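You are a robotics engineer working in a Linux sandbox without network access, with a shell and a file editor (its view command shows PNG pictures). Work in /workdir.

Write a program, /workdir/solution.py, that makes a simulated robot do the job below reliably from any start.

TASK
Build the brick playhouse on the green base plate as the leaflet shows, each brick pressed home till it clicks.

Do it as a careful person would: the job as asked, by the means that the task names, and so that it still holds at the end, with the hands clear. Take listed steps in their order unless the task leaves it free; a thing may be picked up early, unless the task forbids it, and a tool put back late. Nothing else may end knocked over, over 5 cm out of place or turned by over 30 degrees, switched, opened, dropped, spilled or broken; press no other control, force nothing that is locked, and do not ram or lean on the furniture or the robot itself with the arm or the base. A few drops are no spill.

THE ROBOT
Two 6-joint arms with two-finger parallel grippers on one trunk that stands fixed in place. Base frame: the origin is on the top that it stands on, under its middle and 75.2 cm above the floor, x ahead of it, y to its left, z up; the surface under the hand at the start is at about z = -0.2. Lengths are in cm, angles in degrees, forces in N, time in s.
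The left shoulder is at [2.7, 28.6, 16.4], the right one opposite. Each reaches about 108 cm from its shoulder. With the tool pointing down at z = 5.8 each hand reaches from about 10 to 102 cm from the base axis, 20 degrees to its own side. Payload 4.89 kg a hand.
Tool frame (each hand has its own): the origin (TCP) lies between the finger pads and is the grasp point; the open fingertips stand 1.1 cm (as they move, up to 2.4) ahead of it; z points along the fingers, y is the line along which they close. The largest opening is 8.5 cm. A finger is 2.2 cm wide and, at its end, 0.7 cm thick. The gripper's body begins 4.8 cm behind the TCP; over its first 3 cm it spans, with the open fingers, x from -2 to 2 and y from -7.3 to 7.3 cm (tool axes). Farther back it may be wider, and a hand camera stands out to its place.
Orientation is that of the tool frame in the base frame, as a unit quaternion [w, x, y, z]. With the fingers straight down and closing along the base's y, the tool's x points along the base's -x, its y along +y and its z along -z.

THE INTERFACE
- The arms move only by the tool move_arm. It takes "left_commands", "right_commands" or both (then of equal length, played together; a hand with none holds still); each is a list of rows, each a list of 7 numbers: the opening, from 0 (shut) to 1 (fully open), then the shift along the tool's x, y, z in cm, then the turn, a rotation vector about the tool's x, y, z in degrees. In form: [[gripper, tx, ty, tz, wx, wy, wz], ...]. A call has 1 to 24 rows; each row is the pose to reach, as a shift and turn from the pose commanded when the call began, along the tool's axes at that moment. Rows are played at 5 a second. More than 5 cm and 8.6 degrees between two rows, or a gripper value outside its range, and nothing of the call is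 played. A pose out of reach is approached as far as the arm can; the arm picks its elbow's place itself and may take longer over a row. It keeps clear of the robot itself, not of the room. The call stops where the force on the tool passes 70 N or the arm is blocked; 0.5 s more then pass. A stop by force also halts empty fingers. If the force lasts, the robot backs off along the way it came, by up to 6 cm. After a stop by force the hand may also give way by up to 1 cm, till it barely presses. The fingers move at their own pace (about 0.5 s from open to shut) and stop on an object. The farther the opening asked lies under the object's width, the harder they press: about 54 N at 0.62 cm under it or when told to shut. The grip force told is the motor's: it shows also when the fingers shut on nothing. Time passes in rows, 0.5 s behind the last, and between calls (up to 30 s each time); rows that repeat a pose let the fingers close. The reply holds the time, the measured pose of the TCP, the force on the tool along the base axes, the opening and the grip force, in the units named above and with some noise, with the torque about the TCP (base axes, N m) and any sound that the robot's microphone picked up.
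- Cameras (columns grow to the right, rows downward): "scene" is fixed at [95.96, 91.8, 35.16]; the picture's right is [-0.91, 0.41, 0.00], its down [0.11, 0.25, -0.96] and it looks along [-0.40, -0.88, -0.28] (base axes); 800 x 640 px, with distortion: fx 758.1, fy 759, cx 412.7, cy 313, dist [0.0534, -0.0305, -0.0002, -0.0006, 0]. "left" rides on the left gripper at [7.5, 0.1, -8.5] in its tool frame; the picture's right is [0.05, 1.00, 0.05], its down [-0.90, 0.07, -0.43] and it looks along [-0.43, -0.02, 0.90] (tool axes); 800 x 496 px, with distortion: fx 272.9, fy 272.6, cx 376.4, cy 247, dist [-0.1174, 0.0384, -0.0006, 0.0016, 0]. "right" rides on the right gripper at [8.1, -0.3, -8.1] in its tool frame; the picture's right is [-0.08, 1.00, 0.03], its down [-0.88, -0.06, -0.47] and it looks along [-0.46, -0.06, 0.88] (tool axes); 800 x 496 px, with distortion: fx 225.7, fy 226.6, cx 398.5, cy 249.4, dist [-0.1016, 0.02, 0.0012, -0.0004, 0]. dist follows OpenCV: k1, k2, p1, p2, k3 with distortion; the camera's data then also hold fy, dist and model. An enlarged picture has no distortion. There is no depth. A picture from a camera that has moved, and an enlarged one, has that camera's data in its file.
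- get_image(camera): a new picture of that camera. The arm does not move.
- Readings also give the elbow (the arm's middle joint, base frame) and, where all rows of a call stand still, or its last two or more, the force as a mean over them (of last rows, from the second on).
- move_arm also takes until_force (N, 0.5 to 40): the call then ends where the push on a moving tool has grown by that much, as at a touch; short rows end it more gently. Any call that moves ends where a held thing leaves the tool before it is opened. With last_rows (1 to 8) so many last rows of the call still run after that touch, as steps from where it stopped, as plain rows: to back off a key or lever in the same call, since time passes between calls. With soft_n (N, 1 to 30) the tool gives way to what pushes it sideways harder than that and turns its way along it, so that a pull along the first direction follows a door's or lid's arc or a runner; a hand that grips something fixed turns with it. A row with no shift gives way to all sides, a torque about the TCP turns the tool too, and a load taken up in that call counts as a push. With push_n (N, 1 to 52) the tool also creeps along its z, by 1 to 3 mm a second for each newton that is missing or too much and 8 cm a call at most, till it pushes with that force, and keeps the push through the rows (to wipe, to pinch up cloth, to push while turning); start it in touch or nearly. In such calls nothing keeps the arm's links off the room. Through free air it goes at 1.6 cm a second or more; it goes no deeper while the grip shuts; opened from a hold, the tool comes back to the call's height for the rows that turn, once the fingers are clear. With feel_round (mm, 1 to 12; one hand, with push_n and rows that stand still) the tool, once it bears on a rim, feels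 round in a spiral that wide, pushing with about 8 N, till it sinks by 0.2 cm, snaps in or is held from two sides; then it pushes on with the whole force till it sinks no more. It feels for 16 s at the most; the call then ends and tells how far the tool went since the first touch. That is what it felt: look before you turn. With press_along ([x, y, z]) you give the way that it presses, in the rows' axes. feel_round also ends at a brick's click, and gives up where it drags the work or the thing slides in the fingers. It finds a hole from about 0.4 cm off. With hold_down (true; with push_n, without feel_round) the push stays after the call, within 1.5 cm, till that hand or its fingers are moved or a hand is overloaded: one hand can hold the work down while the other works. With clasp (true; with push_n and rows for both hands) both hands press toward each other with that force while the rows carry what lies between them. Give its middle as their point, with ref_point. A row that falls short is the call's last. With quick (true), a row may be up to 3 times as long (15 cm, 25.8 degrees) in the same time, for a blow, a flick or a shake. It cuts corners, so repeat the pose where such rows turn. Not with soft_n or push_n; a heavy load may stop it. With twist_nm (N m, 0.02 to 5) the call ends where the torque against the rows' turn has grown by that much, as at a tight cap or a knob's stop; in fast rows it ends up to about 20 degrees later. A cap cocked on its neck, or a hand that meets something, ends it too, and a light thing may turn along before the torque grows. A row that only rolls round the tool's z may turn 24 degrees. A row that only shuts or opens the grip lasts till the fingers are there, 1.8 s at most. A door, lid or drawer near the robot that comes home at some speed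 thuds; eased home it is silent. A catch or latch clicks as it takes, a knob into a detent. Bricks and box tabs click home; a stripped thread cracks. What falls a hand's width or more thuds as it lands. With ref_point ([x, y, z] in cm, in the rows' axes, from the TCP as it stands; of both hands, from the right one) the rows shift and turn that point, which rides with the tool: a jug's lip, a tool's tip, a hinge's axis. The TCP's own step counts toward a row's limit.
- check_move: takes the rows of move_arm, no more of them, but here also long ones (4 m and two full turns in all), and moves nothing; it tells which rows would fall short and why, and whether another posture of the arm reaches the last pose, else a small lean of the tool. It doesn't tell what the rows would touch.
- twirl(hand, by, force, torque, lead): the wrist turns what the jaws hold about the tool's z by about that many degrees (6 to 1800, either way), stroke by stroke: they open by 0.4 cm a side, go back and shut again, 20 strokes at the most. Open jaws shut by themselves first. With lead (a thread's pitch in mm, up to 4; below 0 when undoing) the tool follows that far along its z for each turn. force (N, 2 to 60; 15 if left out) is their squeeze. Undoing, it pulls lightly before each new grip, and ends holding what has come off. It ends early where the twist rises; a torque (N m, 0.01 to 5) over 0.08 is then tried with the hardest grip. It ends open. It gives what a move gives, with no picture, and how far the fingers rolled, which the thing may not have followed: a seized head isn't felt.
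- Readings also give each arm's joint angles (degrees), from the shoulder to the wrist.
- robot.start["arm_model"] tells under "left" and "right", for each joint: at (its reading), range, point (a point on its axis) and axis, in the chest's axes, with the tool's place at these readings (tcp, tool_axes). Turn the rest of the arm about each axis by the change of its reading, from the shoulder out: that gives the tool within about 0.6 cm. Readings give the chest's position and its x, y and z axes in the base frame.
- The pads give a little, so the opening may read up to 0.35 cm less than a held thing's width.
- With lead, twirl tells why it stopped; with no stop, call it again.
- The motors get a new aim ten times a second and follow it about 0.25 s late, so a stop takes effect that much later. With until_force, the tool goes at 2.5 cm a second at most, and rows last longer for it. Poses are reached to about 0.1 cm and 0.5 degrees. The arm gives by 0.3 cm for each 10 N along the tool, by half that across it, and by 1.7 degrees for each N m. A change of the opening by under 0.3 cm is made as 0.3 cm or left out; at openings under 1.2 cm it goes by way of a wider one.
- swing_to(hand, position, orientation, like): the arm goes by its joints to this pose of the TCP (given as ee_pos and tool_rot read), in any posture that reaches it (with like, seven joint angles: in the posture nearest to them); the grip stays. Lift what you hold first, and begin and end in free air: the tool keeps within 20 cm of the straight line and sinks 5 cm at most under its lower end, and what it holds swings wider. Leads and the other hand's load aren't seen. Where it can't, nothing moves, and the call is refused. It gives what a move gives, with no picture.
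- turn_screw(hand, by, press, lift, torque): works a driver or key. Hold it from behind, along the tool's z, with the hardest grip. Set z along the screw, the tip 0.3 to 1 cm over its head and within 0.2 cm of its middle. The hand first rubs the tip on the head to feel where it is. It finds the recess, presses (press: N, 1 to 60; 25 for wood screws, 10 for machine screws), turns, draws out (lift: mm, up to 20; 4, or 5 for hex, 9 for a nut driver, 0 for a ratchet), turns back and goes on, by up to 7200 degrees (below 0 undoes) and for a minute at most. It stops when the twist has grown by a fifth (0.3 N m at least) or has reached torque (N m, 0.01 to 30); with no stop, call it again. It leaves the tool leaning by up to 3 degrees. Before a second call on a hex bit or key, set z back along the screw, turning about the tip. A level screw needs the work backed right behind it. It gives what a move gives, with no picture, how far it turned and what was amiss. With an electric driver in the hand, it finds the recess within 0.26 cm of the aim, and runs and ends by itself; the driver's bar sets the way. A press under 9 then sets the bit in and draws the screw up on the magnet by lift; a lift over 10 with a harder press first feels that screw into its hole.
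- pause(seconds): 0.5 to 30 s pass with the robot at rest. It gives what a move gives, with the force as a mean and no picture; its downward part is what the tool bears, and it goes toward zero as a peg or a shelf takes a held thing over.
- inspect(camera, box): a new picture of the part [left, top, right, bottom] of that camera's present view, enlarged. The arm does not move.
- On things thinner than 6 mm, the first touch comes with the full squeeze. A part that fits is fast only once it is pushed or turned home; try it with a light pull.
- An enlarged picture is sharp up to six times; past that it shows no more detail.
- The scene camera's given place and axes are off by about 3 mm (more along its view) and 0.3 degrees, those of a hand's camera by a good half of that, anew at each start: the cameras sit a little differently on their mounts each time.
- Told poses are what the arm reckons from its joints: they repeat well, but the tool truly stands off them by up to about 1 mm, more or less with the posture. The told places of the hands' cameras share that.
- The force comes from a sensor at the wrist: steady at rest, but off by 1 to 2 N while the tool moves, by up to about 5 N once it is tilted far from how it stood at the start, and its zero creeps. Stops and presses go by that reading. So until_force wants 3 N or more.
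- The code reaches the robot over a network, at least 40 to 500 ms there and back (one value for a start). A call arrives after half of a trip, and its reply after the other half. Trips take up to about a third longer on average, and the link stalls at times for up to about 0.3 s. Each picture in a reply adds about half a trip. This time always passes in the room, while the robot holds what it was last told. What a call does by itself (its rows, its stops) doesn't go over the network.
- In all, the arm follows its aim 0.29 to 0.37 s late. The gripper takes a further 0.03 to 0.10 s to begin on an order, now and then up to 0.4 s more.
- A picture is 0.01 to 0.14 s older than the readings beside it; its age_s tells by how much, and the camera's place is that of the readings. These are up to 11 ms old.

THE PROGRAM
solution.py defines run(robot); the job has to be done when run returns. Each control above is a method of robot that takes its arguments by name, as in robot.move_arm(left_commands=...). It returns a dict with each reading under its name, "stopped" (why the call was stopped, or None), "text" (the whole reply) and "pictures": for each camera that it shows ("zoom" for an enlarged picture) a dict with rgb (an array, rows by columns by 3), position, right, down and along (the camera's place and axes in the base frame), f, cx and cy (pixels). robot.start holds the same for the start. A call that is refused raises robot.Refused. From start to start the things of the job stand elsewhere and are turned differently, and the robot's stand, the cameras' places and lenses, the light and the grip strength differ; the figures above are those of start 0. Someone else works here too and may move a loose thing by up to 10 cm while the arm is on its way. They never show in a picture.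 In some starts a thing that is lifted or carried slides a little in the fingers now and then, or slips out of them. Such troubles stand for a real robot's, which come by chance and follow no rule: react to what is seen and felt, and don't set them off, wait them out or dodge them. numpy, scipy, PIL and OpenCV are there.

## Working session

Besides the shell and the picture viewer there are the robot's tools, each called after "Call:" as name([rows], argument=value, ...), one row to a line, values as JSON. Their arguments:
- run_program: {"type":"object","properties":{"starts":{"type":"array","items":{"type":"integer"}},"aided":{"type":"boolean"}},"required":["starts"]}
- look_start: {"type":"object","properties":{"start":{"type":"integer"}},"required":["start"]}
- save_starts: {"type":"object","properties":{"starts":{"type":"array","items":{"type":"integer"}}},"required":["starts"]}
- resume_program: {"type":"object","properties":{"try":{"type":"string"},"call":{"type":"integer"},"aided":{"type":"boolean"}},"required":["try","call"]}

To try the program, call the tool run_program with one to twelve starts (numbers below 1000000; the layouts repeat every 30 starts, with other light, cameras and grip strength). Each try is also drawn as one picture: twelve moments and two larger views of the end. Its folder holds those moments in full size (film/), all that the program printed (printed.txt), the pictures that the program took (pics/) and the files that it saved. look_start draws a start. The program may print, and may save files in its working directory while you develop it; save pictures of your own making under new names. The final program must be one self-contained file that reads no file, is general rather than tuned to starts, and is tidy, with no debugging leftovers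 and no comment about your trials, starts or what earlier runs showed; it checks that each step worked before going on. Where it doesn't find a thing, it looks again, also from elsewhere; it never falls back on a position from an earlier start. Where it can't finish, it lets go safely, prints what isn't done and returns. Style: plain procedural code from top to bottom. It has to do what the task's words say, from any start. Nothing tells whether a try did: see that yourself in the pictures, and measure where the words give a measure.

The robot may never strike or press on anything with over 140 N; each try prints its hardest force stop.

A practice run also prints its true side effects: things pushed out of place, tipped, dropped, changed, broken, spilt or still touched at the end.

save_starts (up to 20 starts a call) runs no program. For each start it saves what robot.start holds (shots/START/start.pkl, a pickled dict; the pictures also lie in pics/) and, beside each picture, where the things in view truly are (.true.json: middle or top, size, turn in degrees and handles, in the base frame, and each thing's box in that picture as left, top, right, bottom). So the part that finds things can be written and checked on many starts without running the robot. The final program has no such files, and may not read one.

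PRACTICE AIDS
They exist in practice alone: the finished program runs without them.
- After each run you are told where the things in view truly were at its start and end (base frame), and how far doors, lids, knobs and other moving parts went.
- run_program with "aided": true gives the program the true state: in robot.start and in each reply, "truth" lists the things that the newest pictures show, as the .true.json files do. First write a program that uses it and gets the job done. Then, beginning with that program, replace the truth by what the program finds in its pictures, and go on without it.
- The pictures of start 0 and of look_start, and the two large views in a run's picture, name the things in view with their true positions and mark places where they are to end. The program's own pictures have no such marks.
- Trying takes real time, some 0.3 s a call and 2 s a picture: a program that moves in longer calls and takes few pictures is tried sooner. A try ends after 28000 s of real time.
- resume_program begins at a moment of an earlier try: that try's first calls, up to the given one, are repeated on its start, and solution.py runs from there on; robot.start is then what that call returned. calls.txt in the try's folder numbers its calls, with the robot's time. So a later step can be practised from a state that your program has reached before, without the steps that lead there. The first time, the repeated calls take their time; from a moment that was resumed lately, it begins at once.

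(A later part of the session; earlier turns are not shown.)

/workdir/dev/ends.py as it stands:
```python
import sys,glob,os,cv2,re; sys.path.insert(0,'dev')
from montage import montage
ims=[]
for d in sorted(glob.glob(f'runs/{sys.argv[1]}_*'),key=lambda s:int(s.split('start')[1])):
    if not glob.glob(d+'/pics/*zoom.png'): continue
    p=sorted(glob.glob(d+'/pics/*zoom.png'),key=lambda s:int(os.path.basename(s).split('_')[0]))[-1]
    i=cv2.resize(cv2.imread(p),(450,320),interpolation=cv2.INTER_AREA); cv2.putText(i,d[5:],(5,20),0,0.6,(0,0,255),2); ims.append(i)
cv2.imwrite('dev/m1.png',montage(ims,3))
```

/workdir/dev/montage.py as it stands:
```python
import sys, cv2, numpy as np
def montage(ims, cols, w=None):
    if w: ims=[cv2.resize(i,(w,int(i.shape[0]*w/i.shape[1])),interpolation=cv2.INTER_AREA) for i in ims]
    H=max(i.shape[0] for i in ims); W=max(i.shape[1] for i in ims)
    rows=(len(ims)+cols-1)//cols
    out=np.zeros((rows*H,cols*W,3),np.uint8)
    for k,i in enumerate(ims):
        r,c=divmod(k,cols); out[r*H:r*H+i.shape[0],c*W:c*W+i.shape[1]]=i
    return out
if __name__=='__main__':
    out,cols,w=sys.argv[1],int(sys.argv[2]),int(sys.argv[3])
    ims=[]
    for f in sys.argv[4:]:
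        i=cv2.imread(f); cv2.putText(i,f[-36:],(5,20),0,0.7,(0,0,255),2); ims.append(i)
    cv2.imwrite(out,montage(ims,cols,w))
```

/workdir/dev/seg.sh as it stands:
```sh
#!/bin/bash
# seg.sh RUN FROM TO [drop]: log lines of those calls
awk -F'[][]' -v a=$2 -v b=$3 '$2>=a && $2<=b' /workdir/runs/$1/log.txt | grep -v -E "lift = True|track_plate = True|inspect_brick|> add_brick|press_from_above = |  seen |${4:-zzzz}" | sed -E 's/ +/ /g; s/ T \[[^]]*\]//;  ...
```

Call:
run_program(starts=[2010,2011,2012,2013,2014,2030,2032,2033,2034,2036,2037,2039])

```text
start 2010: the program ran to its end; ended at 979 s after 597 calls; force stops 0; side effects: none; picture: runs/031_start2010/film.png
truly, at the start (base frame, cm): green base plate middle [45.6, 5.3, 0.4], turned -73.0 degrees; brown two-by-four brick middle [49.5, -40.1, 1.8], turned -10.0 degrees; brown two-by-four brick middle [39.0, 23.6, 1.8], turned -151.0 degrees; brown two-by-four brick middle [54.5, 47.0, 1.8], turned 61.0 degrees; white one-by-two window frame middle [66.0, -36.9, 2.8], turned -69.0 degrees; yellow two-by-four brick middle [44.8, -22.7, 1.8], turned 153.0 degrees; yellow two-by-four brick middle [57.6, 38.9, 1.8], turned 71.0 degrees; yellow two-by-two brick middle [62.9, 39.0, 1.8], turned 175.0 degrees; yellow two-by-two brick middle [62.3, 21.3, 1.8], turned 87.0 degrees; yellow two-by-four brick middle [39.7, -27.9, 1.8], turned -68.0 degrees; yellow two-by-four brick middle [63.1, 46.3, 1.8], turned 157.0 degrees; yellow two-by-six brick middle [47.4, 26.8, 1.8], turned -110.0 degrees; red three-by-three sloped brick middle [56.0, -24.2, 1.8], turned -90.0 degrees; red three-by-three sloped brick middle [68.3, -14.1, 1.0], turned -90.0 degrees; red three-by-three sloped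 brick middle [35.5, -31.1, 1.8], turned 3.0 degrees; red three-by-three sloped brick middle [50.7, -18.1, 1.8], turned -171.0 degrees
truly, at the end (base frame, cm): green base plate middle [45.6, 5.1, 0.4], turned -74.0 degrees; brown two-by-four brick middle [49.3, -2.2, 1.6], turned 16.0 degrees; brown two-by-four brick middle [47.6, 4.0, 1.6], turned 16.0 degrees; brown two-by-four brick middle [43.9, -0.4, 1.6], turned -74.0 degrees; white one-by-two window frame middle [43.1, -0.6, 4.5], turned 106.0 degrees; yellow two-by-four brick middle [46.3, -3.0, 5.5], turned 16.0 degrees; yellow two-by-four brick middle [46.3, -3.0, 3.6], turned 16.0 degrees; yellow two-by-two brick middle [49.2, 4.4, 3.6], turned -164.0 degrees; yellow two-by-two brick middle [50.9, -1.7, 3.6], turned -164.0 degrees; yellow two-by-four brick middle [44.5, 3.1, 5.5], turned -164.0 degrees; yellow two-by-four brick middle [44.5, 3.1, 3.6], turned 16.0 degrees; yellow two-by-six brick middle [50.0, 1.3, 5.5], turned 106.0 degrees; red three-by-three sloped brick middle [45.3, -2.5, 7.4], turned -74.0 degrees; red three-by-three sloped brick middle [49.9, -1.2, 7.4], turned -74.0 degrees; red three-by-three sloped brick middle [48.6, 3.4, 7.4], turned 106.0 degrees; red three-by-three sloped brick middle [44.0, 2.1, 7.4], turned 106.0 degrees
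built 19 real 1360

start 2011: the program ran to its end; ended at 931 s after 587 calls; force stops 0; side effects: none; picture: runs/031_start2011/film.png
truly, at the start (base frame, cm): green base plate middle [50.9, 2.3, 0.0], turned 21.0 degrees; brown two-by-four brick middle [51.0, 47.7, 1.5], turned 8.0 degrees; brown two-by-four brick middle [50.4, -24.4, 1.5], turned -72.0 degrees; brown two-by-four brick middle [66.7, 41.4, 1.5], turned 3.0 degrees; white one-by-two window frame middle [70.0, -39.2, 2.4], turned 99.0 degrees; yellow two-by-four brick middle [49.3, -34.9, 1.5], turned -87.0 degrees; yellow two-by-four brick middle [63.9, 50.2, 1.5], turned 48.0 degrees; yellow two-by-two brick middle [58.3, 35.9, 1.5], turned -99.0 degrees; yellow two-by-two brick middle [48.5, -16.0, 1.5], turned -134.0 degrees; yellow two-by-four brick middle [43.5, -23.9, 1.5], turned 164.0 degrees; yellow two-by-four brick middle [56.1, 28.1, 1.5], turned -67.0 degrees; yellow two-by-six brick middle [43.5, 25.9, 1.5], turned -11.0 degrees; red three-by-three sloped brick middle [62.2, -14.0, 1.5], turned 122.0 degrees; red three-by-three sloped brick middle [56.4, -27.9, 1.5], turned 164.0 degrees; red three-by-three sloped brick middle [40.8, -33.9, 1.5], turned 49.0 degrees; red three-by-three sloped brick middle [57.1, -20.7, 1.5], turned 151.0 degrees
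truly, at the end (base frame, cm): green base plate middle [51.0, 2.1, 0.0], turned 21.0 degrees; brown two-by-four brick middle [57.9, 6.4, 1.3], turned -69.0 degrees; brown two-by-four brick middle [51.9, 4.1, 1.3], turned 111.0 degrees; brown two-by-four brick middle [56.6, 0.8, 1.3], turned 21.0 degrees; white one-by-two window frame middle [56.9, 0.0, 4.2], turned 21.0 degrees; yellow two-by-four brick middle [53.0, 1.1, 5.1], turned -69.0 degrees; yellow two-by-four brick middle [59.0, 3.4, 3.2], turned 111.0 degrees; yellow two-by-two brick middle [51.3, 5.6, 3.2], turned 21.0 degrees; yellow two-by-two brick middle [57.3, 7.9, 3.2], turned -69.0 degrees; yellow two-by-four brick middle [59.0, 3.4, 5.1], turned 111.0 degrees; yellow two-by-four brick middle [53.0, 1.1, 3.2], turned -69.0 degrees; yellow two-by-six brick middle [54.3, 6.8, 5.1], turned 21.0 degrees; red three-by-three sloped brick middle [54.1, 0.7, 7.1], turned -159.0 degrees; red three-by-three sloped brick middle [56.8, 6.9, 7.1], turned 21.0 degrees; red three-by-three sloped brick middle [58.5, 2.4, 7.1], turned 21.0 degrees; red three-by-three sloped brick middle [52.3, 5.2, 7.1], turned -159.0 degrees
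built 19 real 1262

start 2012: the program ran to its end; ended at 949 s after 569 calls; force stops 0; side effects: none; picture: runs/031_start2012/film.png
truly, at the start (base frame, cm): green base plate middle [49.3, 4.2, 0.0], turned -144.0 degrees; brown two-by-four brick middle [62.6, 27.2, 1.5], turned 54.0 degrees; brown two-by-four brick middle [47.1, -27.0, 1.5], turned -144.0 degrees; brown two-by-four brick middle [39.4, 21.8, 1.5], turned -178.0 degrees; white one-by-two window frame middle [71.6, -39.7, 1.6], turned -25.0 degrees; yellow two-by-four brick middle [59.7, 46.6, 1.5], turned 161.0 degrees; yellow two-by-four brick middle [61.8, -41.0, 1.5], turned 88.0 degrees; yellow two-by-two brick middle [39.6, -19.1, 1.5], turned -60.0 degrees; yellow two-by-two brick middle [53.5, 33.8, 1.5], turned 161.0 degrees; yellow two-by-four brick middle [37.8, -26.5, 1.5], turned -33.0 degrees; yellow two-by-four brick middle [51.8, 45.6, 1.5], turned -83.0 degrees; yellow two-by-six brick middle [37.5, 34.9, 1.5], turned 102.0 degrees; red three-by-three sloped brick middle [54.8, -22.6, 1.5], turned -111.0 degrees; red three-by-three sloped brick middle [61.8, -33.7, 1.5], turned -172.0 degrees; red three-by-three sloped brick middle [35.6, -35.2, 1.5], turned -172.0 degrees; red three-by-three sloped brick middle [63.0, -23.8, 1.5], turned 133.0 degrees
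truly, at the end (base frame, cm): green base plate middle [49.1, 4.1, 0.0], turned -145.0 degrees; brown two-by-four brick middle [54.9, 4.3, 1.3], turned 35.0 degrees; brown two-by-four brick middle [54.7, 10.1, 1.3], turned -55.0 degrees; brown two-by-four brick middle [49.5, 6.4, 1.3], turned 125.0 degrees; white one-by-two window frame middle [55.3, 3.7, 4.2], turned -145.0 degrees; yellow two-by-four brick middle [56.6, 7.5, 3.2], turned 125.0 degrees; yellow two-by-four brick middle [51.3, 3.8, 5.1], turned 125.0 degrees; yellow two-by-two brick middle [53.8, 11.4, 3.2], turned -55.0 degrees; yellow two-by-two brick middle [48.6, 7.7, 3.2], turned -55.0 degrees; yellow two-by-four brick middle [56.6, 7.5, 5.1], turned -55.0 degrees; yellow two-by-four brick middle [51.3, 3.8, 3.2], turned 125.0 degrees; yellow two-by-six brick middle [51.2, 9.5, 5.1], turned 35.0 degrees; red three-by-three sloped brick middle [56.4, 6.3, 7.1], turned 35.0 degrees; red three-by-three sloped brick middle [53.6, 10.3, 7.1], turned 35.0 degrees; red three-by-three sloped brick middle [52.5, 3.6, 7.1], turned -145.0 degrees; red three-by-three sloped brick middle [49.7, 7.5, 7.1], turned -145.0 degrees
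built 19 real 1245

start 2013: the program ran to its end; ended at 1142 s after 587 calls; force stops 0; side effects: none; picture: runs/031_start2013/film.png
truly, at the start (base frame, cm): green base plate middle [56.0, 4.2, -0.4], turned 68.0 degrees; brown two-by-four brick middle [53.1, 20.9, 1.1], turned 27.0 degrees; brown two-by-four brick middle [48.5, -24.0, 1.1], turned 173.0 degrees; brown two-by-four brick middle [64.7, 41.3, 1.1], turned 136.0 degrees; white one-by-two window frame middle [72.0, -20.6, 1.2], turned 43.0 degrees; yellow two-by-four brick middle [44.2, 32.6, 1.1], turned -19.0 degrees; yellow two-by-four brick middle [51.7, 33.2, 1.1], turned 84.0 degrees; yellow two-by-two brick middle [45.1, -18.1, 1.1], turned 67.0 degrees; yellow two-by-two brick middle [66.0, -31.4, 1.1], turned -113.0 degrees; yellow two-by-four brick middle [57.8, -36.9, 1.1], turned 28.0 degrees; yellow two-by-four brick middle [42.3, -32.0, 1.1], turned -39.0 degrees; yellow two-by-six brick middle [50.0, 48.8, 0.8], turned 146.0 degrees; red three-by-three sloped brick middle [62.4, -19.7, 1.1], turned -84.0 degrees; red three-by-three sloped brick middle [47.1, -42.1, 1.1], turned -11.0 degrees; red three-by-three sloped brick middle [39.6, -39.9, 0.9], turned -92.0 degrees; red three-by-three sloped brick middle [55.7, -20.4, 1.1], turned -63.0 degrees
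truly, at the end (base frame, cm): green base plate middle [56.0, 4.3, -0.4], turned 68.0 degrees; brown two-by-four brick middle [55.1, 6.4, 0.9], turned -22.0 degrees; brown two-by-four brick middle [57.5, 12.4, 0.9], turned -22.0 degrees; brown two-by-four brick middle [60.8, 7.6, 0.9], turned -112.0 degrees; white one-by-two window frame middle [61.5, 7.3, 3.8], turned 68.0 degrees; yellow two-by-four brick middle [60.5, 11.2, 2.8], turned -22.0 degrees; yellow two-by-four brick middle [58.1, 5.2, 2.8], turned -22.0 degrees; yellow two-by-two brick middle [56.0, 12.9, 2.8], turned 158.0 degrees; yellow two-by-two brick middle [53.6, 7.0, 2.8], turned 68.0 degrees; yellow two-by-four brick middle [58.1, 5.2, 4.8], turned -22.0 degrees; yellow two-by-four brick middle [60.5, 11.2, 4.8], turned -22.0 degrees; yellow two-by-six brick middle [54.8, 10.0, 4.8], turned -112.0 degrees; red three-by-three sloped brick middle [54.7, 7.4, 6.7], turned -112.0 degrees; red three-by-three sloped brick middle [59.1, 5.7, 6.7], turned -112.0 degrees; red three-by-three sloped brick middle [60.9, 10.1, 6.7], turned 68.0 degrees; red three-by-three sloped brick middle [56.4, 11.9, 6.7], turned 68.0 degrees
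built 19 real 1559

start 2014: the program ran to its end; ended at 864 s after 580 calls; force stops 0; side effects: none; picture: runs/031_start2014/film.png
truly, at the start (base frame, cm): green base plate middle [59.9, -15.6, 0.3], turned 12.0 degrees; brown two-by-four brick middle [64.2, 12.3, 1.7], turned 20.0 degrees; brown two-by-four brick middle [45.2, -29.0, 1.7], turned -84.0 degrees; brown two-by-four brick middle [56.5, 26.2, 1.7], turned -172.0 degrees; white one-by-two window frame middle [65.0, -48.3, 2.7], turned 136.0 degrees; yellow two-by-four brick middle [43.1, 10.5, 1.7], turned -39.0 degrees; yellow two-by-four brick middle [40.6, 30.3, 1.7], turned 103.0 degrees; yellow two-by-two brick middle [39.0, -29.6, 1.7], turned -152.0 degrees; yellow two-by-two brick middle [70.2, 17.3, 1.7], turned -165.0 degrees; yellow two-by-four brick middle [48.3, -39.9, 1.7], turned -46.0 degrees; yellow two-by-four brick middle [51.5, -48.8, 1.7], turned 88.0 degrees; yellow two-by-six brick middle [52.5, 16.1, 1.7], turned -85.0 degrees; red three-by-three sloped brick middle [64.5, -30.9, 1.7], turned -172.0 degrees; red three-by-three sloped brick middle [57.9, -52.3, 1.7], turned -8.0 degrees; red three-by-three sloped brick middle [38.9, -51.6, 1.7], turned -142.0 degrees; red three-by-three sloped brick middle [57.3, -30.6, 1.7], turned 36.0 degrees
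truly, at the end (base frame, cm): green base plate middle [60.0, -15.6, 0.3], turned 11.0 degrees; brown two-by-four brick middle [67.5, -12.5, 1.6], turned -79.0 degrees; brown two-by-four brick middle [61.3, -13.8, 1.6], turned -79.0 degrees; brown two-by-four brick middle [65.3, -17.9, 1.6], turned -169.0 degrees; white one-by-two window frame middle [65.5, -18.6, 4.5], turned 11.0 degrees; yellow two-by-four brick middle [61.9, -16.9, 3.5], turned -79.0 degrees; yellow two-by-four brick middle [68.1, -15.7, 3.5], turned 101.0 degrees; yellow two-by-two brick middle [61.0, -12.2, 3.5], turned -169.0 degrees; yellow two-by-two brick middle [67.2, -11.0, 3.5], turned 11.0 degrees; yellow two-by-four brick middle [68.1, -15.7, 5.4], turned -79.0 degrees; yellow two-by-four brick middle [61.9, -16.9, 5.4], turned 101.0 degrees; yellow two-by-six brick middle [64.1, -11.6, 5.4], turned 11.0 degrees; red three-by-three sloped brick middle [62.8, -17.5, 7.4], turned -169.0 degrees; red three-by-three sloped brick middle [61.9, -12.8, 7.3], turned -169.0 degrees; red three-by-three sloped brick middle [66.6, -11.9, 7.4], turned 11.0 degrees; red three-by-three sloped brick middle [67.5, -16.6, 7.4], turned 11.0 degrees
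built 19 real 1222

start 2030: the program ran to its end; ended at 1030 s after 563 calls; force stops 0; side effects: none; picture: runs/031_start2030/film.png
truly, at the start (base frame, cm): green base plate middle [50.7, 3.9, 0.2], turned 168.0 degrees; brown two-by-four brick middle [44.7, -43.2, 1.6], turned 78.0 degrees; brown two-by-four brick middle [64.2, 35.4, 1.6], turned 132.0 degrees; brown two-by-four brick middle [57.5, 42.8, 1.6], turned -92.0 degrees; white one-by-two window frame middle [59.9, -29.3, 2.6], turned 12.0 degrees; yellow two-by-four brick middle [42.2, 25.8, 1.6], turned 67.0 degrees; yellow two-by-four brick middle [43.7, -21.3, 1.6], turned -22.0 degrees; yellow two-by-two brick middle [41.9, -30.5, 1.6], turned 126.0 degrees; yellow two-by-two brick middle [67.2, 23.9, 1.6], turned -123.0 degrees; yellow two-by-four brick middle [34.8, -28.5, 1.6], turned -82.0 degrees; yellow two-by-four brick middle [69.7, 39.1, 1.6], turned -59.0 degrees; yellow two-by-six brick middle [51.7, 26.4, 1.6], turned 119.0 degrees; red three-by-three sloped brick middle [53.7, -19.1, 1.6], turned 85.0 degrees; red three-by-three sloped brick middle [57.2, -46.1, 0.8], turned -88.0 degrees; red three-by-three sloped brick middle [36.9, -44.0, 1.6], turned -5.0 degrees; red three-by-three sloped brick middle [51.2, -26.9, 1.6], turned -103.0 degrees
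truly, at the end (base frame, cm): green base plate middle [51.1, 3.8, 0.2], turned 168.0 degrees; brown two-by-four brick middle [55.2, -0.3, 1.5], turned -12.0 degrees; brown two-by-four brick middle [53.0, 5.0, 1.5], turned -102.0 degrees; brown two-by-four brick middle [59.3, 3.7, 1.5], turned -102.0 degrees; white one-by-two window frame middle [55.0, -1.1, 4.4], turned -12.0 degrees; yellow two-by-four brick middle [52.4, 1.9, 3.4], turned 78.0 degrees; yellow two-by-four brick middle [58.6, 0.6, 3.4], turned -102.0 degrees; yellow two-by-two brick middle [59.6, 5.3, 3.4], turned -102.0 degrees; yellow two-by-two brick middle [53.4, 6.6, 3.4], turned -12.0 degrees; yellow two-by-four brick middle [58.6, 0.6, 5.3], turned -102.0 degrees; yellow two-by-four brick middle [52.4, 1.9, 5.3], turned -102.0 degrees; yellow two-by-six brick middle [56.5, 5.9, 5.3], turned 168.0 degrees; red three-by-three sloped brick middle [57.7, 0.0, 7.2], turned -12.0 degrees; red three-by-three sloped brick middle [58.7, 4.7, 7.2], turned -12.0 degrees; red three-by-three sloped brick middle [54.0, 5.7, 7.2], turned 168.0 degrees; red three-by-three sloped brick middle [53.0, 1.0, 7.2], turned 168.0 degrees
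built 19 real 1269

start 2032: the program ran to its end; ended at 913 s after 570 calls; force stops 0; side effects: none; picture: runs/031_start2032/film.png
truly, at the start (base frame, cm): green base plate middle [49.9, 7.1, -0.4], turned -14.0 degrees; brown two-by-four brick middle [37.3, -22.5, 1.1], turned -160.0 degrees; brown two-by-four brick middle [43.3, -16.6, 1.1], turned -135.0 degrees; brown two-by-four brick middle [71.7, 39.0, 1.1], turned -70.0 degrees; white one-by-two window frame middle [45.9, -35.1, 2.0], turned 53.0 degrees; yellow two-by-four brick middle [71.0, 30.4, 1.1], turned 131.0 degrees; yellow two-by-four brick middle [39.6, 52.1, 1.1], turned 159.0 degrees; yellow two-by-two brick middle [63.4, -12.1, 1.1], turned 57.0 degrees; yellow two-by-two brick middle [53.4, 43.8, 1.1], turned -133.0 degrees; yellow two-by-four brick middle [52.8, -36.1, 1.1], turned -49.0 degrees; yellow two-by-four brick middle [53.3, 34.3, 1.1], turned -167.0 degrees; yellow two-by-six brick middle [59.7, 51.7, 1.1], turned -19.0 degrees; red three-by-three sloped brick middle [59.2, -18.3, 1.1], turned 169.0 degrees; red three-by-three sloped brick middle [52.6, -12.5, 1.1], turned 107.0 degrees; red three-by-three sloped brick middle [37.0, -33.7, 1.1], turned 31.0 degrees; red three-by-three sloped brick middle [51.4, -24.9, 1.1], turned 158.0 degrees
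truly, at the end (base frame, cm): green base plate middle [50.2, 7.0, -0.4], turned -14.0 degrees; brown two-by-four brick middle [54.0, 2.7, 0.9], turned 166.0 degrees; brown two-by-four brick middle [58.3, 6.5, 0.9], turned -104.0 degrees; brown two-by-four brick middle [52.1, 8.1, 0.9], turned 76.0 degrees; white one-by-two window frame middle [53.8, 1.9, 3.8], turned -14.0 degrees; yellow two-by-four brick middle [57.5, 3.4, 4.8], turned 76.0 degrees; yellow two-by-four brick middle [51.3, 5.0, 2.8], turned 76.0 degrees; yellow two-by-two brick middle [52.5, 9.7, 2.8], turned 76.0 degrees; yellow two-by-two brick middle [58.7, 8.1, 2.8], turned -14.0 degrees; yellow two-by-four brick middle [51.3, 5.0, 4.8], turned 76.0 degrees; yellow two-by-four brick middle [57.5, 3.4, 2.8], turned -104.0 degrees; yellow two-by-six brick middle [55.6, 8.9, 4.8], turned -14.0 degrees; red three-by-three sloped brick middle [51.9, 4.1, 6.7], turned 166.0 degrees; red three-by-three sloped brick middle [56.5, 2.9, 6.7], turned -15.0 degrees; red three-by-three sloped brick middle [53.1, 8.7, 6.7], turned 166.0 degrees; red three-by-three sloped brick middle [57.7, 7.5, 6.7], turned -14.0 degrees
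built 19 real 1208

start 2033: the program ran to its end; ended at 1561 s after 909 calls; force stops 0; side effects: none; picture: runs/031_start2033/film.png
truly, at the start (base frame, cm): green base plate middle [48.5, 5.2, -0.3], turned 43.0 degrees; brown two-by-four brick middle [54.5, 51.6, 1.1], turned -49.0 degrees; brown two-by-four brick middle [56.0, 30.7, 1.1], turned 164.0 degrees; brown two-by-four brick middle [55.8, -36.8, 1.1], turned 152.0 degrees; white one-by-two window frame middle [69.7, -20.0, 1.3], turned -59.0 degrees; yellow two-by-four brick middle [37.1, -30.3, 1.1], turned 74.0 degrees; yellow two-by-four brick middle [49.7, -24.8, 1.1], turned 110.0 degrees; yellow two-by-two brick middle [63.1, 29.0, 1.1], turned 154.0 degrees; yellow two-by-two brick middle [64.2, -11.2, 1.1], turned 156.0 degrees; yellow two-by-four brick middle [64.9, 41.1, 1.1], turned 94.0 degrees; yellow two-by-four brick middle [41.4, -19.4, 1.1], turned 90.0 degrees; yellow two-by-six brick middle [60.5, -27.8, 1.1], turned -64.0 degrees; red three-by-three sloped brick middle [47.1, 43.3, 1.1], turned -143.0 degrees; red three-by-three sloped brick middle [42.4, 50.5, 1.1], turned 82.0 degrees; red three-by-three sloped brick middle [36.6, -37.0, 1.0], turned -86.0 degrees; red three-by-three sloped brick middle [46.6, 29.3, 1.1], turned 173.0 degrees
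truly, at the end (base frame, cm): green base plate middle [49.2, 5.1, -0.3], turned 42.0 degrees; brown two-by-four brick middle [54.9, 6.0, 0.9], turned 42.0 degrees; brown two-by-four brick middle [49.3, 7.4, 0.9], turned 132.0 degrees; brown two-by-four brick middle [54.0, 11.7, 0.9], turned -48.0 degrees; white one-by-two window frame middle [55.4, 5.4, 3.8], turned -138.0 degrees; yellow two-by-four brick middle [56.2, 9.3, 4.8], turned -48.0 degrees; yellow two-by-four brick middle [56.2, 9.3, 2.9], turned 132.0 degrees; yellow two-by-two brick middle [48.2, 8.6, 2.9], turned -138.0 degrees; yellow two-by-two brick middle [53.0, 12.9, 2.9], turned -48.0 degrees; yellow two-by-four brick middle [51.5, 5.0, 4.8], turned -48.0 degrees; yellow two-by-four brick middle [51.5, 5.0, 2.9], turned -48.0 degrees; yellow two-by-six brick middle [50.6, 10.7, 4.8], turned 42.0 degrees; red three-by-three sloped brick middle [52.9, 11.7, 6.7], turned 42.0 degrees; red three-by-three sloped brick middle [56.1, 8.2, 6.7], turned 42.0 degrees; red three-by-three sloped brick middle [49.4, 8.5, 6.7], turned -138.0 degrees; red three-by-three sloped brick middle [52.6, 5.0, 6.7], turned -138.0 degrees
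built 19 real 2006

start 2034: the program ran to its end; ended at 904 s after 586 calls; force stops 0; side effects: none; picture: runs/031_start2034/film.png
truly, at the start (base frame, cm): green base plate middle [44.6, -3.7, -0.1], turned -18.0 degrees; brown two-by-four brick middle [45.8, -31.2, 1.4], turned -139.0 degrees; brown two-by-four brick middle [49.0, 25.2, 1.4], turned -157.0 degrees; brown two-by-four brick middle [62.1, 37.8, 1.4], turned -34.0 degrees; white one-by-two window frame middle [72.6, -43.7, 1.5], turned 167.0 degrees; yellow two-by-four brick middle [50.0, -24.5, 1.4], turned 127.0 degrees; yellow two-by-four brick middle [58.4, 22.2, 1.4], turned 169.0 degrees; yellow two-by-two brick middle [41.5, -21.9, 1.4], turned 142.0 degrees; yellow two-by-two brick middle [63.0, 29.0, 1.4], turned -68.0 degrees; yellow two-by-four brick middle [48.6, -38.8, 1.4], turned -152.0 degrees; yellow two-by-four brick middle [51.3, 31.4, 1.4], turned -166.0 degrees; yellow two-by-six brick middle [49.2, 48.0, 1.1], turned 85.0 degrees; red three-by-three sloped brick middle [66.5, -23.1, 1.4], turned 180.0 degrees; red three-by-three sloped brick middle [59.4, -39.1, 1.4], turned 174.0 degrees; red three-by-three sloped brick middle [40.5, -36.5, 1.4], turned 33.0 degrees; red three-by-three sloped brick middle [59.6, -27.9, 1.4], turned -101.0 degrees
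truly, at the end (base frame, cm): green base plate middle [45.4, -3.7, -0.1], turned -19.0 degrees; brown two-by-four brick middle [53.5, -4.8, 1.2], turned -109.0 degrees; brown two-by-four brick middle [47.4, -2.7, 1.2], turned -109.0 degrees; brown two-by-four brick middle [48.9, -8.3, 1.2], turned -19.0 degrees; white one-by-two window frame middle [48.6, -9.1, 4.1], turned -19.0 degrees; yellow two-by-four brick middle [46.4, -5.7, 5.0], turned 71.0 degrees; yellow two-by-four brick middle [46.4, -5.7, 3.1], turned 71.0 degrees; yellow two-by-two brick middle [54.0, -3.3, 3.1], turned 161.0 degrees; yellow two-by-two brick middle [48.0, -1.2, 3.1], turned 71.0 degrees; yellow two-by-four brick middle [52.4, -7.9, 5.0], turned -109.0 degrees; yellow two-by-four brick middle [52.4, -7.9, 3.1], turned -109.0 degrees; yellow two-by-six brick middle [51.0, -2.3, 5.0], turned -19.0 degrees; red three-by-three sloped brick middle [48.5, -2.2, 7.0], turned 161.0 degrees; red three-by-three sloped brick middle [46.9, -6.8, 7.0], turned 161.0 degrees; red three-by-three sloped brick middle [51.4, -8.3, 7.0], turned -19.0 degrees; red three-by-three sloped brick middle [53.0, -3.8, 7.0], turned -19.0 degrees
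built 19 real 1207

start 2036: the program ran to its end; ended at 1022 s after 591 calls; force stops 0; side effects: none; picture: runs/031_start2036/film.png
truly, at the start (base frame, cm): green base plate middle [56.0, 1.9, 0.1], turned -132.0 degrees; brown two-by-four brick middle [52.7, -15.5, 1.5], turned 156.0 degrees; brown two-by-four brick middle [56.8, 43.6, 1.5], turned 103.0 degrees; brown two-by-four brick middle [64.5, 45.8, 1.5], turned 0.0 degrees; white one-by-two window frame middle [42.7, -29.5, 2.5], turned -34.0 degrees; yellow two-by-four brick middle [37.5, 25.1, 1.5], turned -119.0 degrees; yellow two-by-four brick middle [64.8, 38.3, 1.5], turned 177.0 degrees; yellow two-by-two brick middle [35.4, -15.4, 1.5], turned -39.0 degrees; yellow two-by-two brick middle [71.7, 45.1, 1.2], turned 20.0 degrees; yellow two-by-four brick middle [37.2, -24.6, 1.5], turned -37.0 degrees; yellow two-by-four brick middle [43.9, -20.6, 1.5], turned 114.0 degrees; yellow two-by-six brick middle [48.4, 23.4, 1.5], turned 6.0 degrees; red three-by-three sloped brick middle [61.2, -19.8, 1.5], turned 148.0 degrees; red three-by-three sloped brick middle [50.8, -39.3, 1.5], turned -121.0 degrees; red three-by-three sloped brick middle [29.8, -34.3, 1.3], turned -176.0 degrees; red three-by-three sloped brick middle [50.0, -25.9, 1.5], turned 108.0 degrees
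truly, at the end (base frame, cm): green base plate middle [56.2, 2.2, 0.1], turned -133.0 degrees; brown two-by-four brick middle [61.8, 3.5, 1.4], turned -133.0 degrees; brown two-by-four brick middle [56.1, 4.5, 1.4], turned 137.0 degrees; brown two-by-four brick middle [60.5, 9.2, 1.4], turned -43.0 degrees; white one-by-two window frame middle [62.4, 3.0, 4.2], turned -133.0 degrees; yellow two-by-four brick middle [62.8, 7.0, 5.2], turned -43.0 degrees; yellow two-by-four brick middle [58.4, 2.3, 5.2], turned 137.0 degrees; yellow two-by-two brick middle [59.3, 10.3, 3.3], turned -43.0 degrees; yellow two-by-two brick middle [54.9, 5.6, 3.3], turned -133.0 degrees; yellow two-by-four brick middle [62.8, 7.0, 3.3], turned -43.0 degrees; yellow two-by-four brick middle [58.4, 2.3, 3.3], turned 137.0 degrees; yellow two-by-six brick middle [57.1, 7.9, 5.2], turned 47.0 degrees; red three-by-three sloped brick middle [59.6, 2.3, 7.1], turned -133.0 degrees; red three-by-three sloped brick middle [59.4, 9.1, 7.1], turned 47.0 degrees; red three-by-three sloped brick middle [56.1, 5.6, 7.1], turned -133.0 degrees; red three-by-three sloped brick middle [62.8, 5.8, 7.1], turned 46.0 degrees
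built 19 real 1328

start 2037: the program ran to its end; ended at 864 s after 575 calls; force stops 0; side effects: none; picture: runs/031_start2037/film.png
truly, at the start (base frame, cm): green base plate middle [48.5, 10.7, 0.1], turned -79.0 degrees; brown two-by-four brick middle [55.7, 36.3, 1.5], turned 4.0 degrees; brown two-by-four brick middle [42.5, -21.3, 1.5], turned -147.0 degrees; brown two-by-four brick middle [57.3, 49.9, 1.5], turned -49.0 degrees; white one-by-two window frame middle [66.7, -39.3, 1.7], turned -77.0 degrees; yellow two-by-four brick middle [35.8, 33.0, 1.5], turned -71.0 degrees; yellow two-by-four brick middle [43.9, 43.2, 1.5], turned -171.0 degrees; yellow two-by-two brick middle [49.6, 51.8, 1.5], turned -50.0 degrees; yellow two-by-two brick middle [38.2, -11.9, 1.5], turned -7.0 degrees; yellow two-by-four brick middle [45.3, -11.8, 1.5], turned -19.0 degrees; yellow two-by-four brick middle [56.6, -34.8, 1.5], turned 33.0 degrees; yellow two-by-six brick middle [40.4, 52.1, 1.5], turned -168.0 degrees; red three-by-three sloped brick middle [65.2, -14.1, 1.5], turned -62.0 degrees; red three-by-three sloped brick middle [54.5, -10.6, 1.5], turned 174.0 degrees; red three-by-three sloped brick middle [61.4, -26.5, 1.5], turned 81.0 degrees; red three-by-three sloped brick middle [56.0, -18.8, 1.5], turned 56.0 degrees
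truly, at the end (base frame, cm): green base plate middle [49.0, 10.6, 0.1], turned -80.0 degrees; brown two-by-four brick middle [52.0, 3.0, 1.4], turned 10.0 degrees; brown two-by-four brick middle [46.7, 5.3, 1.4], turned 100.0 degrees; brown two-by-four brick middle [50.8, 9.3, 1.4], turned 10.0 degrees; white one-by-two window frame middle [45.9, 5.2, 4.2], turned 100.0 degrees; yellow two-by-four brick middle [47.7, 8.7, 3.3], turned 10.0 degrees; yellow two-by-four brick middle [48.8, 2.4, 5.2], turned 10.0 degrees; yellow two-by-two brick middle [53.5, 3.3, 3.3], turned 10.0 degrees; yellow two-by-two brick middle [52.4, 9.6, 3.3], turned -170.0 degrees; yellow two-by-four brick middle [47.7, 8.7, 5.2], turned 10.0 degrees; yellow two-by-four brick middle [48.8, 2.4, 3.3], turned 10.0 degrees; yellow two-by-six brick middle [53.0, 6.4, 5.2], turned 100.0 degrees; red three-by-three sloped brick middle [47.9, 3.1, 7.1], turned -80.0 degrees; red three-by-three sloped brick middle [47.0, 7.8, 7.1], turned 100.0 degrees; red three-by-three sloped brick middle [51.7, 8.7, 7.1], turned 100.0 degrees; red three-by-three sloped brick middle [52.6, 3.9, 7.1], turned -80.0 degrees
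built 19 real 1172

start 2039: the program ran to its end; ended at 929 s after 585 calls; force stops 0; side effects: none; picture: runs/031_start2039/film.png
truly, at the start (base frame, cm): green base plate middle [43.3, -3.0, 0.2], turned -60.0 degrees; brown two-by-four brick middle [45.2, -50.6, 1.6], turned 60.0 degrees; brown two-by-four brick middle [41.9, -33.6, 1.6], turned -173.0 degrees; brown two-by-four brick middle [47.7, 37.8, 1.6], turned -23.0 degrees; white one-by-two window frame middle [46.3, -45.3, 2.6], turned -48.0 degrees; yellow two-by-four brick middle [65.1, 16.3, 1.6], turned -107.0 degrees; yellow two-by-four brick middle [56.9, 28.7, 1.6], turned 26.0 degrees; yellow two-by-two brick middle [41.0, 25.8, 1.6], turned -116.0 degrees; yellow two-by-two brick middle [49.5, 16.1, 1.6], turned 114.0 degrees; yellow two-by-four brick middle [30.2, -35.9, 1.6], turned -94.0 degrees; yellow two-by-four brick middle [56.6, 13.7, 1.6], turned -75.0 degrees; yellow two-by-six brick middle [48.7, 25.5, 1.6], turned 81.0 degrees; red three-by-three sloped brick middle [62.3, -29.9, 1.6], turned -49.0 degrees; red three-by-three sloped brick middle [49.7, -39.2, 1.6], turned -54.0 degrees; red three-by-three sloped brick middle [32.9, -45.8, 1.6], turned 105.0 degrees; red three-by-three sloped brick middle [52.2, -27.3, 1.6], turned 66.0 degrees
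truly, at the end (base frame, cm): green base plate middle [43.2, -3.0, 0.2], turned -61.0 degrees; brown two-by-four brick middle [48.5, -9.2, 1.4], turned 29.0 degrees; brown two-by-four brick middle [45.4, -3.6, 1.4], turned -151.0 degrees; brown two-by-four brick middle [42.8, -8.7, 1.4], turned -61.0 degrees; white one-by-two window frame middle [42.1, -9.1, 4.3], turned -61.0 degrees; yellow two-by-four brick middle [45.7, -10.8, 5.3], turned -151.0 degrees; yellow two-by-four brick middle [42.6, -5.2, 3.4], turned -151.0 degrees; yellow two-by-two brick middle [46.8, -2.8, 3.4], turned 29.0 degrees; yellow two-by-two brick middle [49.9, -8.4, 3.4], turned -151.0 degrees; yellow two-by-four brick middle [42.6, -5.2, 5.3], turned 29.0 degrees; yellow two-by-four brick middle [45.7, -10.8, 3.4], turned -151.0 degrees; yellow two-by-six brick middle [48.4, -5.6, 5.3], turned 119.0 degrees; red three-by-three sloped brick middle [48.8, -8.1, 7.2], turned -61.0 degrees; red three-by-three sloped brick middle [46.5, -3.9, 7.2], turned 119.0 degrees; red three-by-three sloped brick middle [42.3, -6.3, 7.2], turned 119.0 degrees; red three-by-three sloped brick middle [44.6, -10.5, 7.2], turned -61.0 degrees
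built 19 real 1228
```

```bash
cd /workdir; python3 dev/sum.py 031; python3 dev/ends.py 031; python3 dev/stand.py 031 | sed 's/\[[^]]*\] moved//' | tr '\n' ';'
```

```text
031_start2010 ok 19 clicks 19 Fmax 36.9 b10@276:top b14@389:top b15@420:top,LAY,find,RELAY,hunt b19@551:THUD,SLIP,LAY,find
031_start2011 ok 19 clicks 19 Fmax 29.9 b1@60:TAKEFAIL b2@89:find b14@383:top b15@415:top b17@469:THUD,SLIP,noclick,LAY,find,low4 b18@517:noclick
031_start2012 ok 19 clicks 19 Fmax 39.4 b4@127:noclick b14@390:top b15@423:top b17@478:noclick
031_start2013 ok 19 clicks 19 Fmax 38.4 prep:huntx13 b12@352:SLIP,LAY,find b14@418:top b15@450:top
031_start2014 ok 19 clicks 19 Fmax 31.3 b14@381:SLIP,top,LAY,find b15@429:top b17@485:noclick
031_start2030 ok 19 clicks 19 Fmax 30.0 b9@254:TAKEFAIL,find b14@390:top b15@422:top
031_start2032 ok 19 clicks 19 Fmax 41.5 b14@378:top b15@410:top b16@441:THUD,SLIP,LAY,find b18@505:noclick
031_start2033 ok 19 clicks 19 Fmax 57.2 b2@86:topx2,TAKEFAILx12,find,NOPLATEx12,hunt,low14 b3@332:top,TAKEFAIL,find b5@403:top b10@549:top b14@669:top b15@704:top,TAKEFAIL,LAY,findx2,RELAYx2,SHORT b18@823:LAY,find,RELAY
031_start2034 ok 19 clicks 19 Fmax 43.6 b4@141:noclick b14@402:top b15@435:top
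031_start2036 ok 19 clicks 19 Fmax 38.2 b14@386:top b15@420:top,LAY,find,RELAY b16@474:noclick
031_start2037 ok 19 clicks 19 Fmax 42.6 b4@132:noclick b12@341:noclick b14@397:top b15@430:top
031_start2039 ok 19 clicks 19 Fmax 39.1 b10@278:LAY,find,RELAY b11@326:SLIP,LAY,find b14@414:top b15@446:top
031_start2010  [ 0.9 -0.4 -2.2];031_start2011  [ 0.9  0.1 -3.8];031_start2012  [ 0.4 -0.   0.4];031_start2013  [0.2 0.3 0.8];031_start2014  [-0.4 -0.6  1.5];031_start2030  [ 0. -0.  0.];031_start2032  [ 1.  -0.4 -2.6];031_start2033  [-0.1  0.7  0.1];031_start2034  [-0.  -1.   0.4];031_start2036  [ 1.5 -0.8 -4.4];031_start2037  [-0.2  0.4 -1.5];031_start2039  [0.7 0.5 1.8];
```

View /workdir/dev/m1.png

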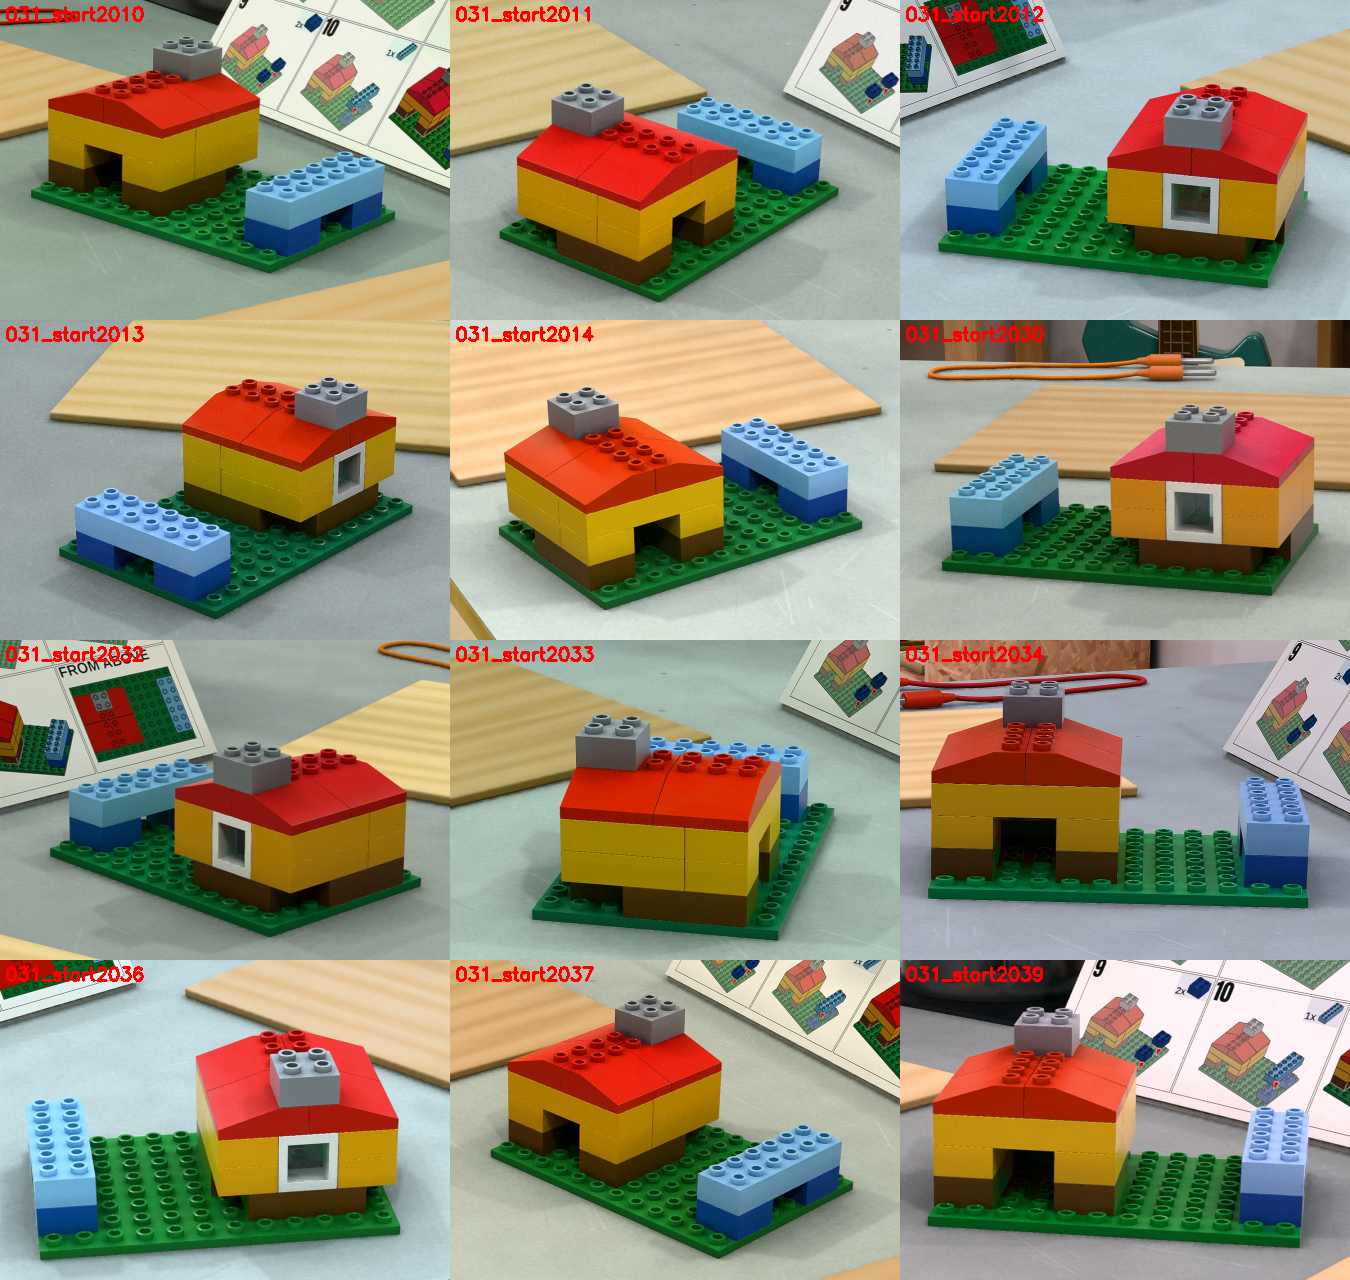

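```bash
cd /workdir; W=140 bash dev/seg.sh 031_start2033 98 168 "pick\(" | cut -c1-140
```

```text
[100] find_under_hand = q0.99 gap3.16[ 0.04 0.08 -3.32]y-179.9t[-0.7 0.4]
[100] seat_error = (0.343, [3.55 3.53 3.5 3.48]) 
[101] move r 5 [53.33 11.66 3.36]y132.6t[-0.9 0.2] F [0.1, -0.3, 1.7] gap 3.16
[102] find_under_hand = q0.98 gap3.16[ 0.06 0.03 -3.33]y-179.9t[-0.5 0.5]
[102] seat_error = (0.045, [0.32 0.34 0.3 0.32]) 
[102] seat_error = (0.005, [0.38 0.4 0.36 0.38]) 
[103] move r [53.34 11.67 3.34]y132.6t[-1.1 0.2] F [0.5, 0.4, 7.6] gap 3.16
[104] move r [53.34 11.66 3.34]y132.6t[-1.1 0.2] F [-0.9, -0.6, 12.2] gap 3.16
[105] move r [53.34 11.66 3.32]y132.6t[-1.3 0.2] F [-0.4, 0.5, 17.7] gap 3.16
[106] move r [53.34 11.66 3.31]y132.6t[-1.3 0.3] F [-0.5, -2.5, 24.0] gap 3.16
[107] move r [53.35 11.64 3.28]y132.6t[-1.6 0.3] F [-0.1, -1.2, 29.8] gap 3.16
[108] move r [53.35 11.65 3.17]y132.6t[-1.8 0.5] F [0.3, 1.0, 32.6] gap 3.16
[109] move r [53.36 11.63 2.93]y132.5t[-1.8 0.4] F [0.4, 0.3, 33.3] gap 3.16
[110] move r [53.32 11.6 2.71]y132.5t[-2.1 0.3] F [1.6, 0.1, 34.2] gap 3.16
[111] press = True 
[115] find_under_hand = q0.97 gap8.51[ 0.09 0.03 -7.32]y-179.8t[0.2 0.5]
[115] seat_error = (0.034, [0.16 0.28 0.14 0.26]) 
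[115] > press_from_above (right, brown 2x4, [-8. -1.6 0.64]y90.0t[0. 0.], [53.33 11.68 -0.06]y-47.4t[2.2 0.3])
[117] move r 5 [53.45 11.78 4.75]y132.5t[-0.2 -0.1] F [0.3, -1.0, 1.0] gap 0.0 row 14 
[118] move r [53.42 11.74 4.74]y132.5t[-0.5 -0.1] F [0.3, -0.8, 6.1] gap 0.0
[119] move r [53.47 11.77 4.74]y132.5t[-0.5 -0.1] F [-0.5, -0.5, 12.2] gap 0.0
[120] move r [53.46 11.78 4.74]y132.5t[-0.6 -0. ] F [-0.5, -3.5, 18.4] gap 0.0
[121] move r [53.46 11.78 4.73]y132.5t[-0.8 0. ] F [-0.6, -3.1, 23.9] gap 0.0
[122] move r [53.5 11.81 4.67]y132.5t[-1.2 -0. ] F [0.9, -0.7, 27.4] gap 0.0
[123] move r [53.49 11.78 4.52]y132.5t[-1.3 -0.1] F [1.3, 1.6, 29.4] gap 0.0
[124] move r [53.49 11.78 4.52]y132.5t[-1.2 -0. ] F [2.8, 0.5, 35.5] gap 0.0
[125] move r [53.49 11.78 4.52]y132.5t[-1.3 0.1] F [1.2, -1.2, 41.9] gap 0.0
[126] move r [53.48 11.77 4.51]y132.5t[-1.6 0. ] F [1.7, 0.4, 47.8] gap 0.0
[127] move r [53.46 11.76 4.51]y132.5t[-1.8 0.1] F [4.3, 1.0, 51.0] gap 0.0
[128] move r [53.45 11.76 4.5 ]y132.5t[-1.9 0. ] F [2.8, -0.8, 57.2] gap 0.0
[129] press = True 
[132] find_under_hand = q0.64 gap8.51[-0.74 0.22 -9.15]y-179.8t[ 5.7 -2.3]
[132] seat_error = (0.762, [-0.22 0.19 0.04 0.45]) 
[136] None 
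[136] > find_again (left, brown 2x4, [53.96 11.26 -0.17])
[138] > track_down (view, brown 2x4)
[140] track_down = None 
[140] loose brown 2x4 [55.96 30.79 -0.04]y-16.1t[-0.1 0.6] q0.95 v62
[140] loose brown 2x4 [53.25 11.61 -0.19]y132.6t[ 3.1 -0.3] q0.95 v63
[140] find_again = None 
[147] move l 4 [53.46 11.72 3.09]y-47.4t[-3.1 0.3] F [-0.1, -0.4, 0.5] gap 4.2
[147] reach_round = True 
[150] track_plate = False [48.46 4.95 -0.92]y-137.3t[-0.1 -0. ] 
[151] move l 5 [53.44 11.73 3.11]y-47.4t[-3.3 0.3] F [0.0, -0.1, -0.4] gap 3.16
[151] lift = False 
[153] take = False 
[161] move l 4 [53.4 11.77 3.12]y132.6t[ 3.4 -0.6] F [0.3, -0.1, 0.3] gap 4.17
[161] reach_round = True 
[164] track_plate = False [48.46 4.95 -0.92]y-137.3t[-0.1 -0. ] 
[165] move l 5 [53.4 11.72 3.13]y132.6t[ 3.4 -0.6] F [0.0, 0.0, 0.0] gap 3.16
[165] lift = False 
[167] take = False 
```

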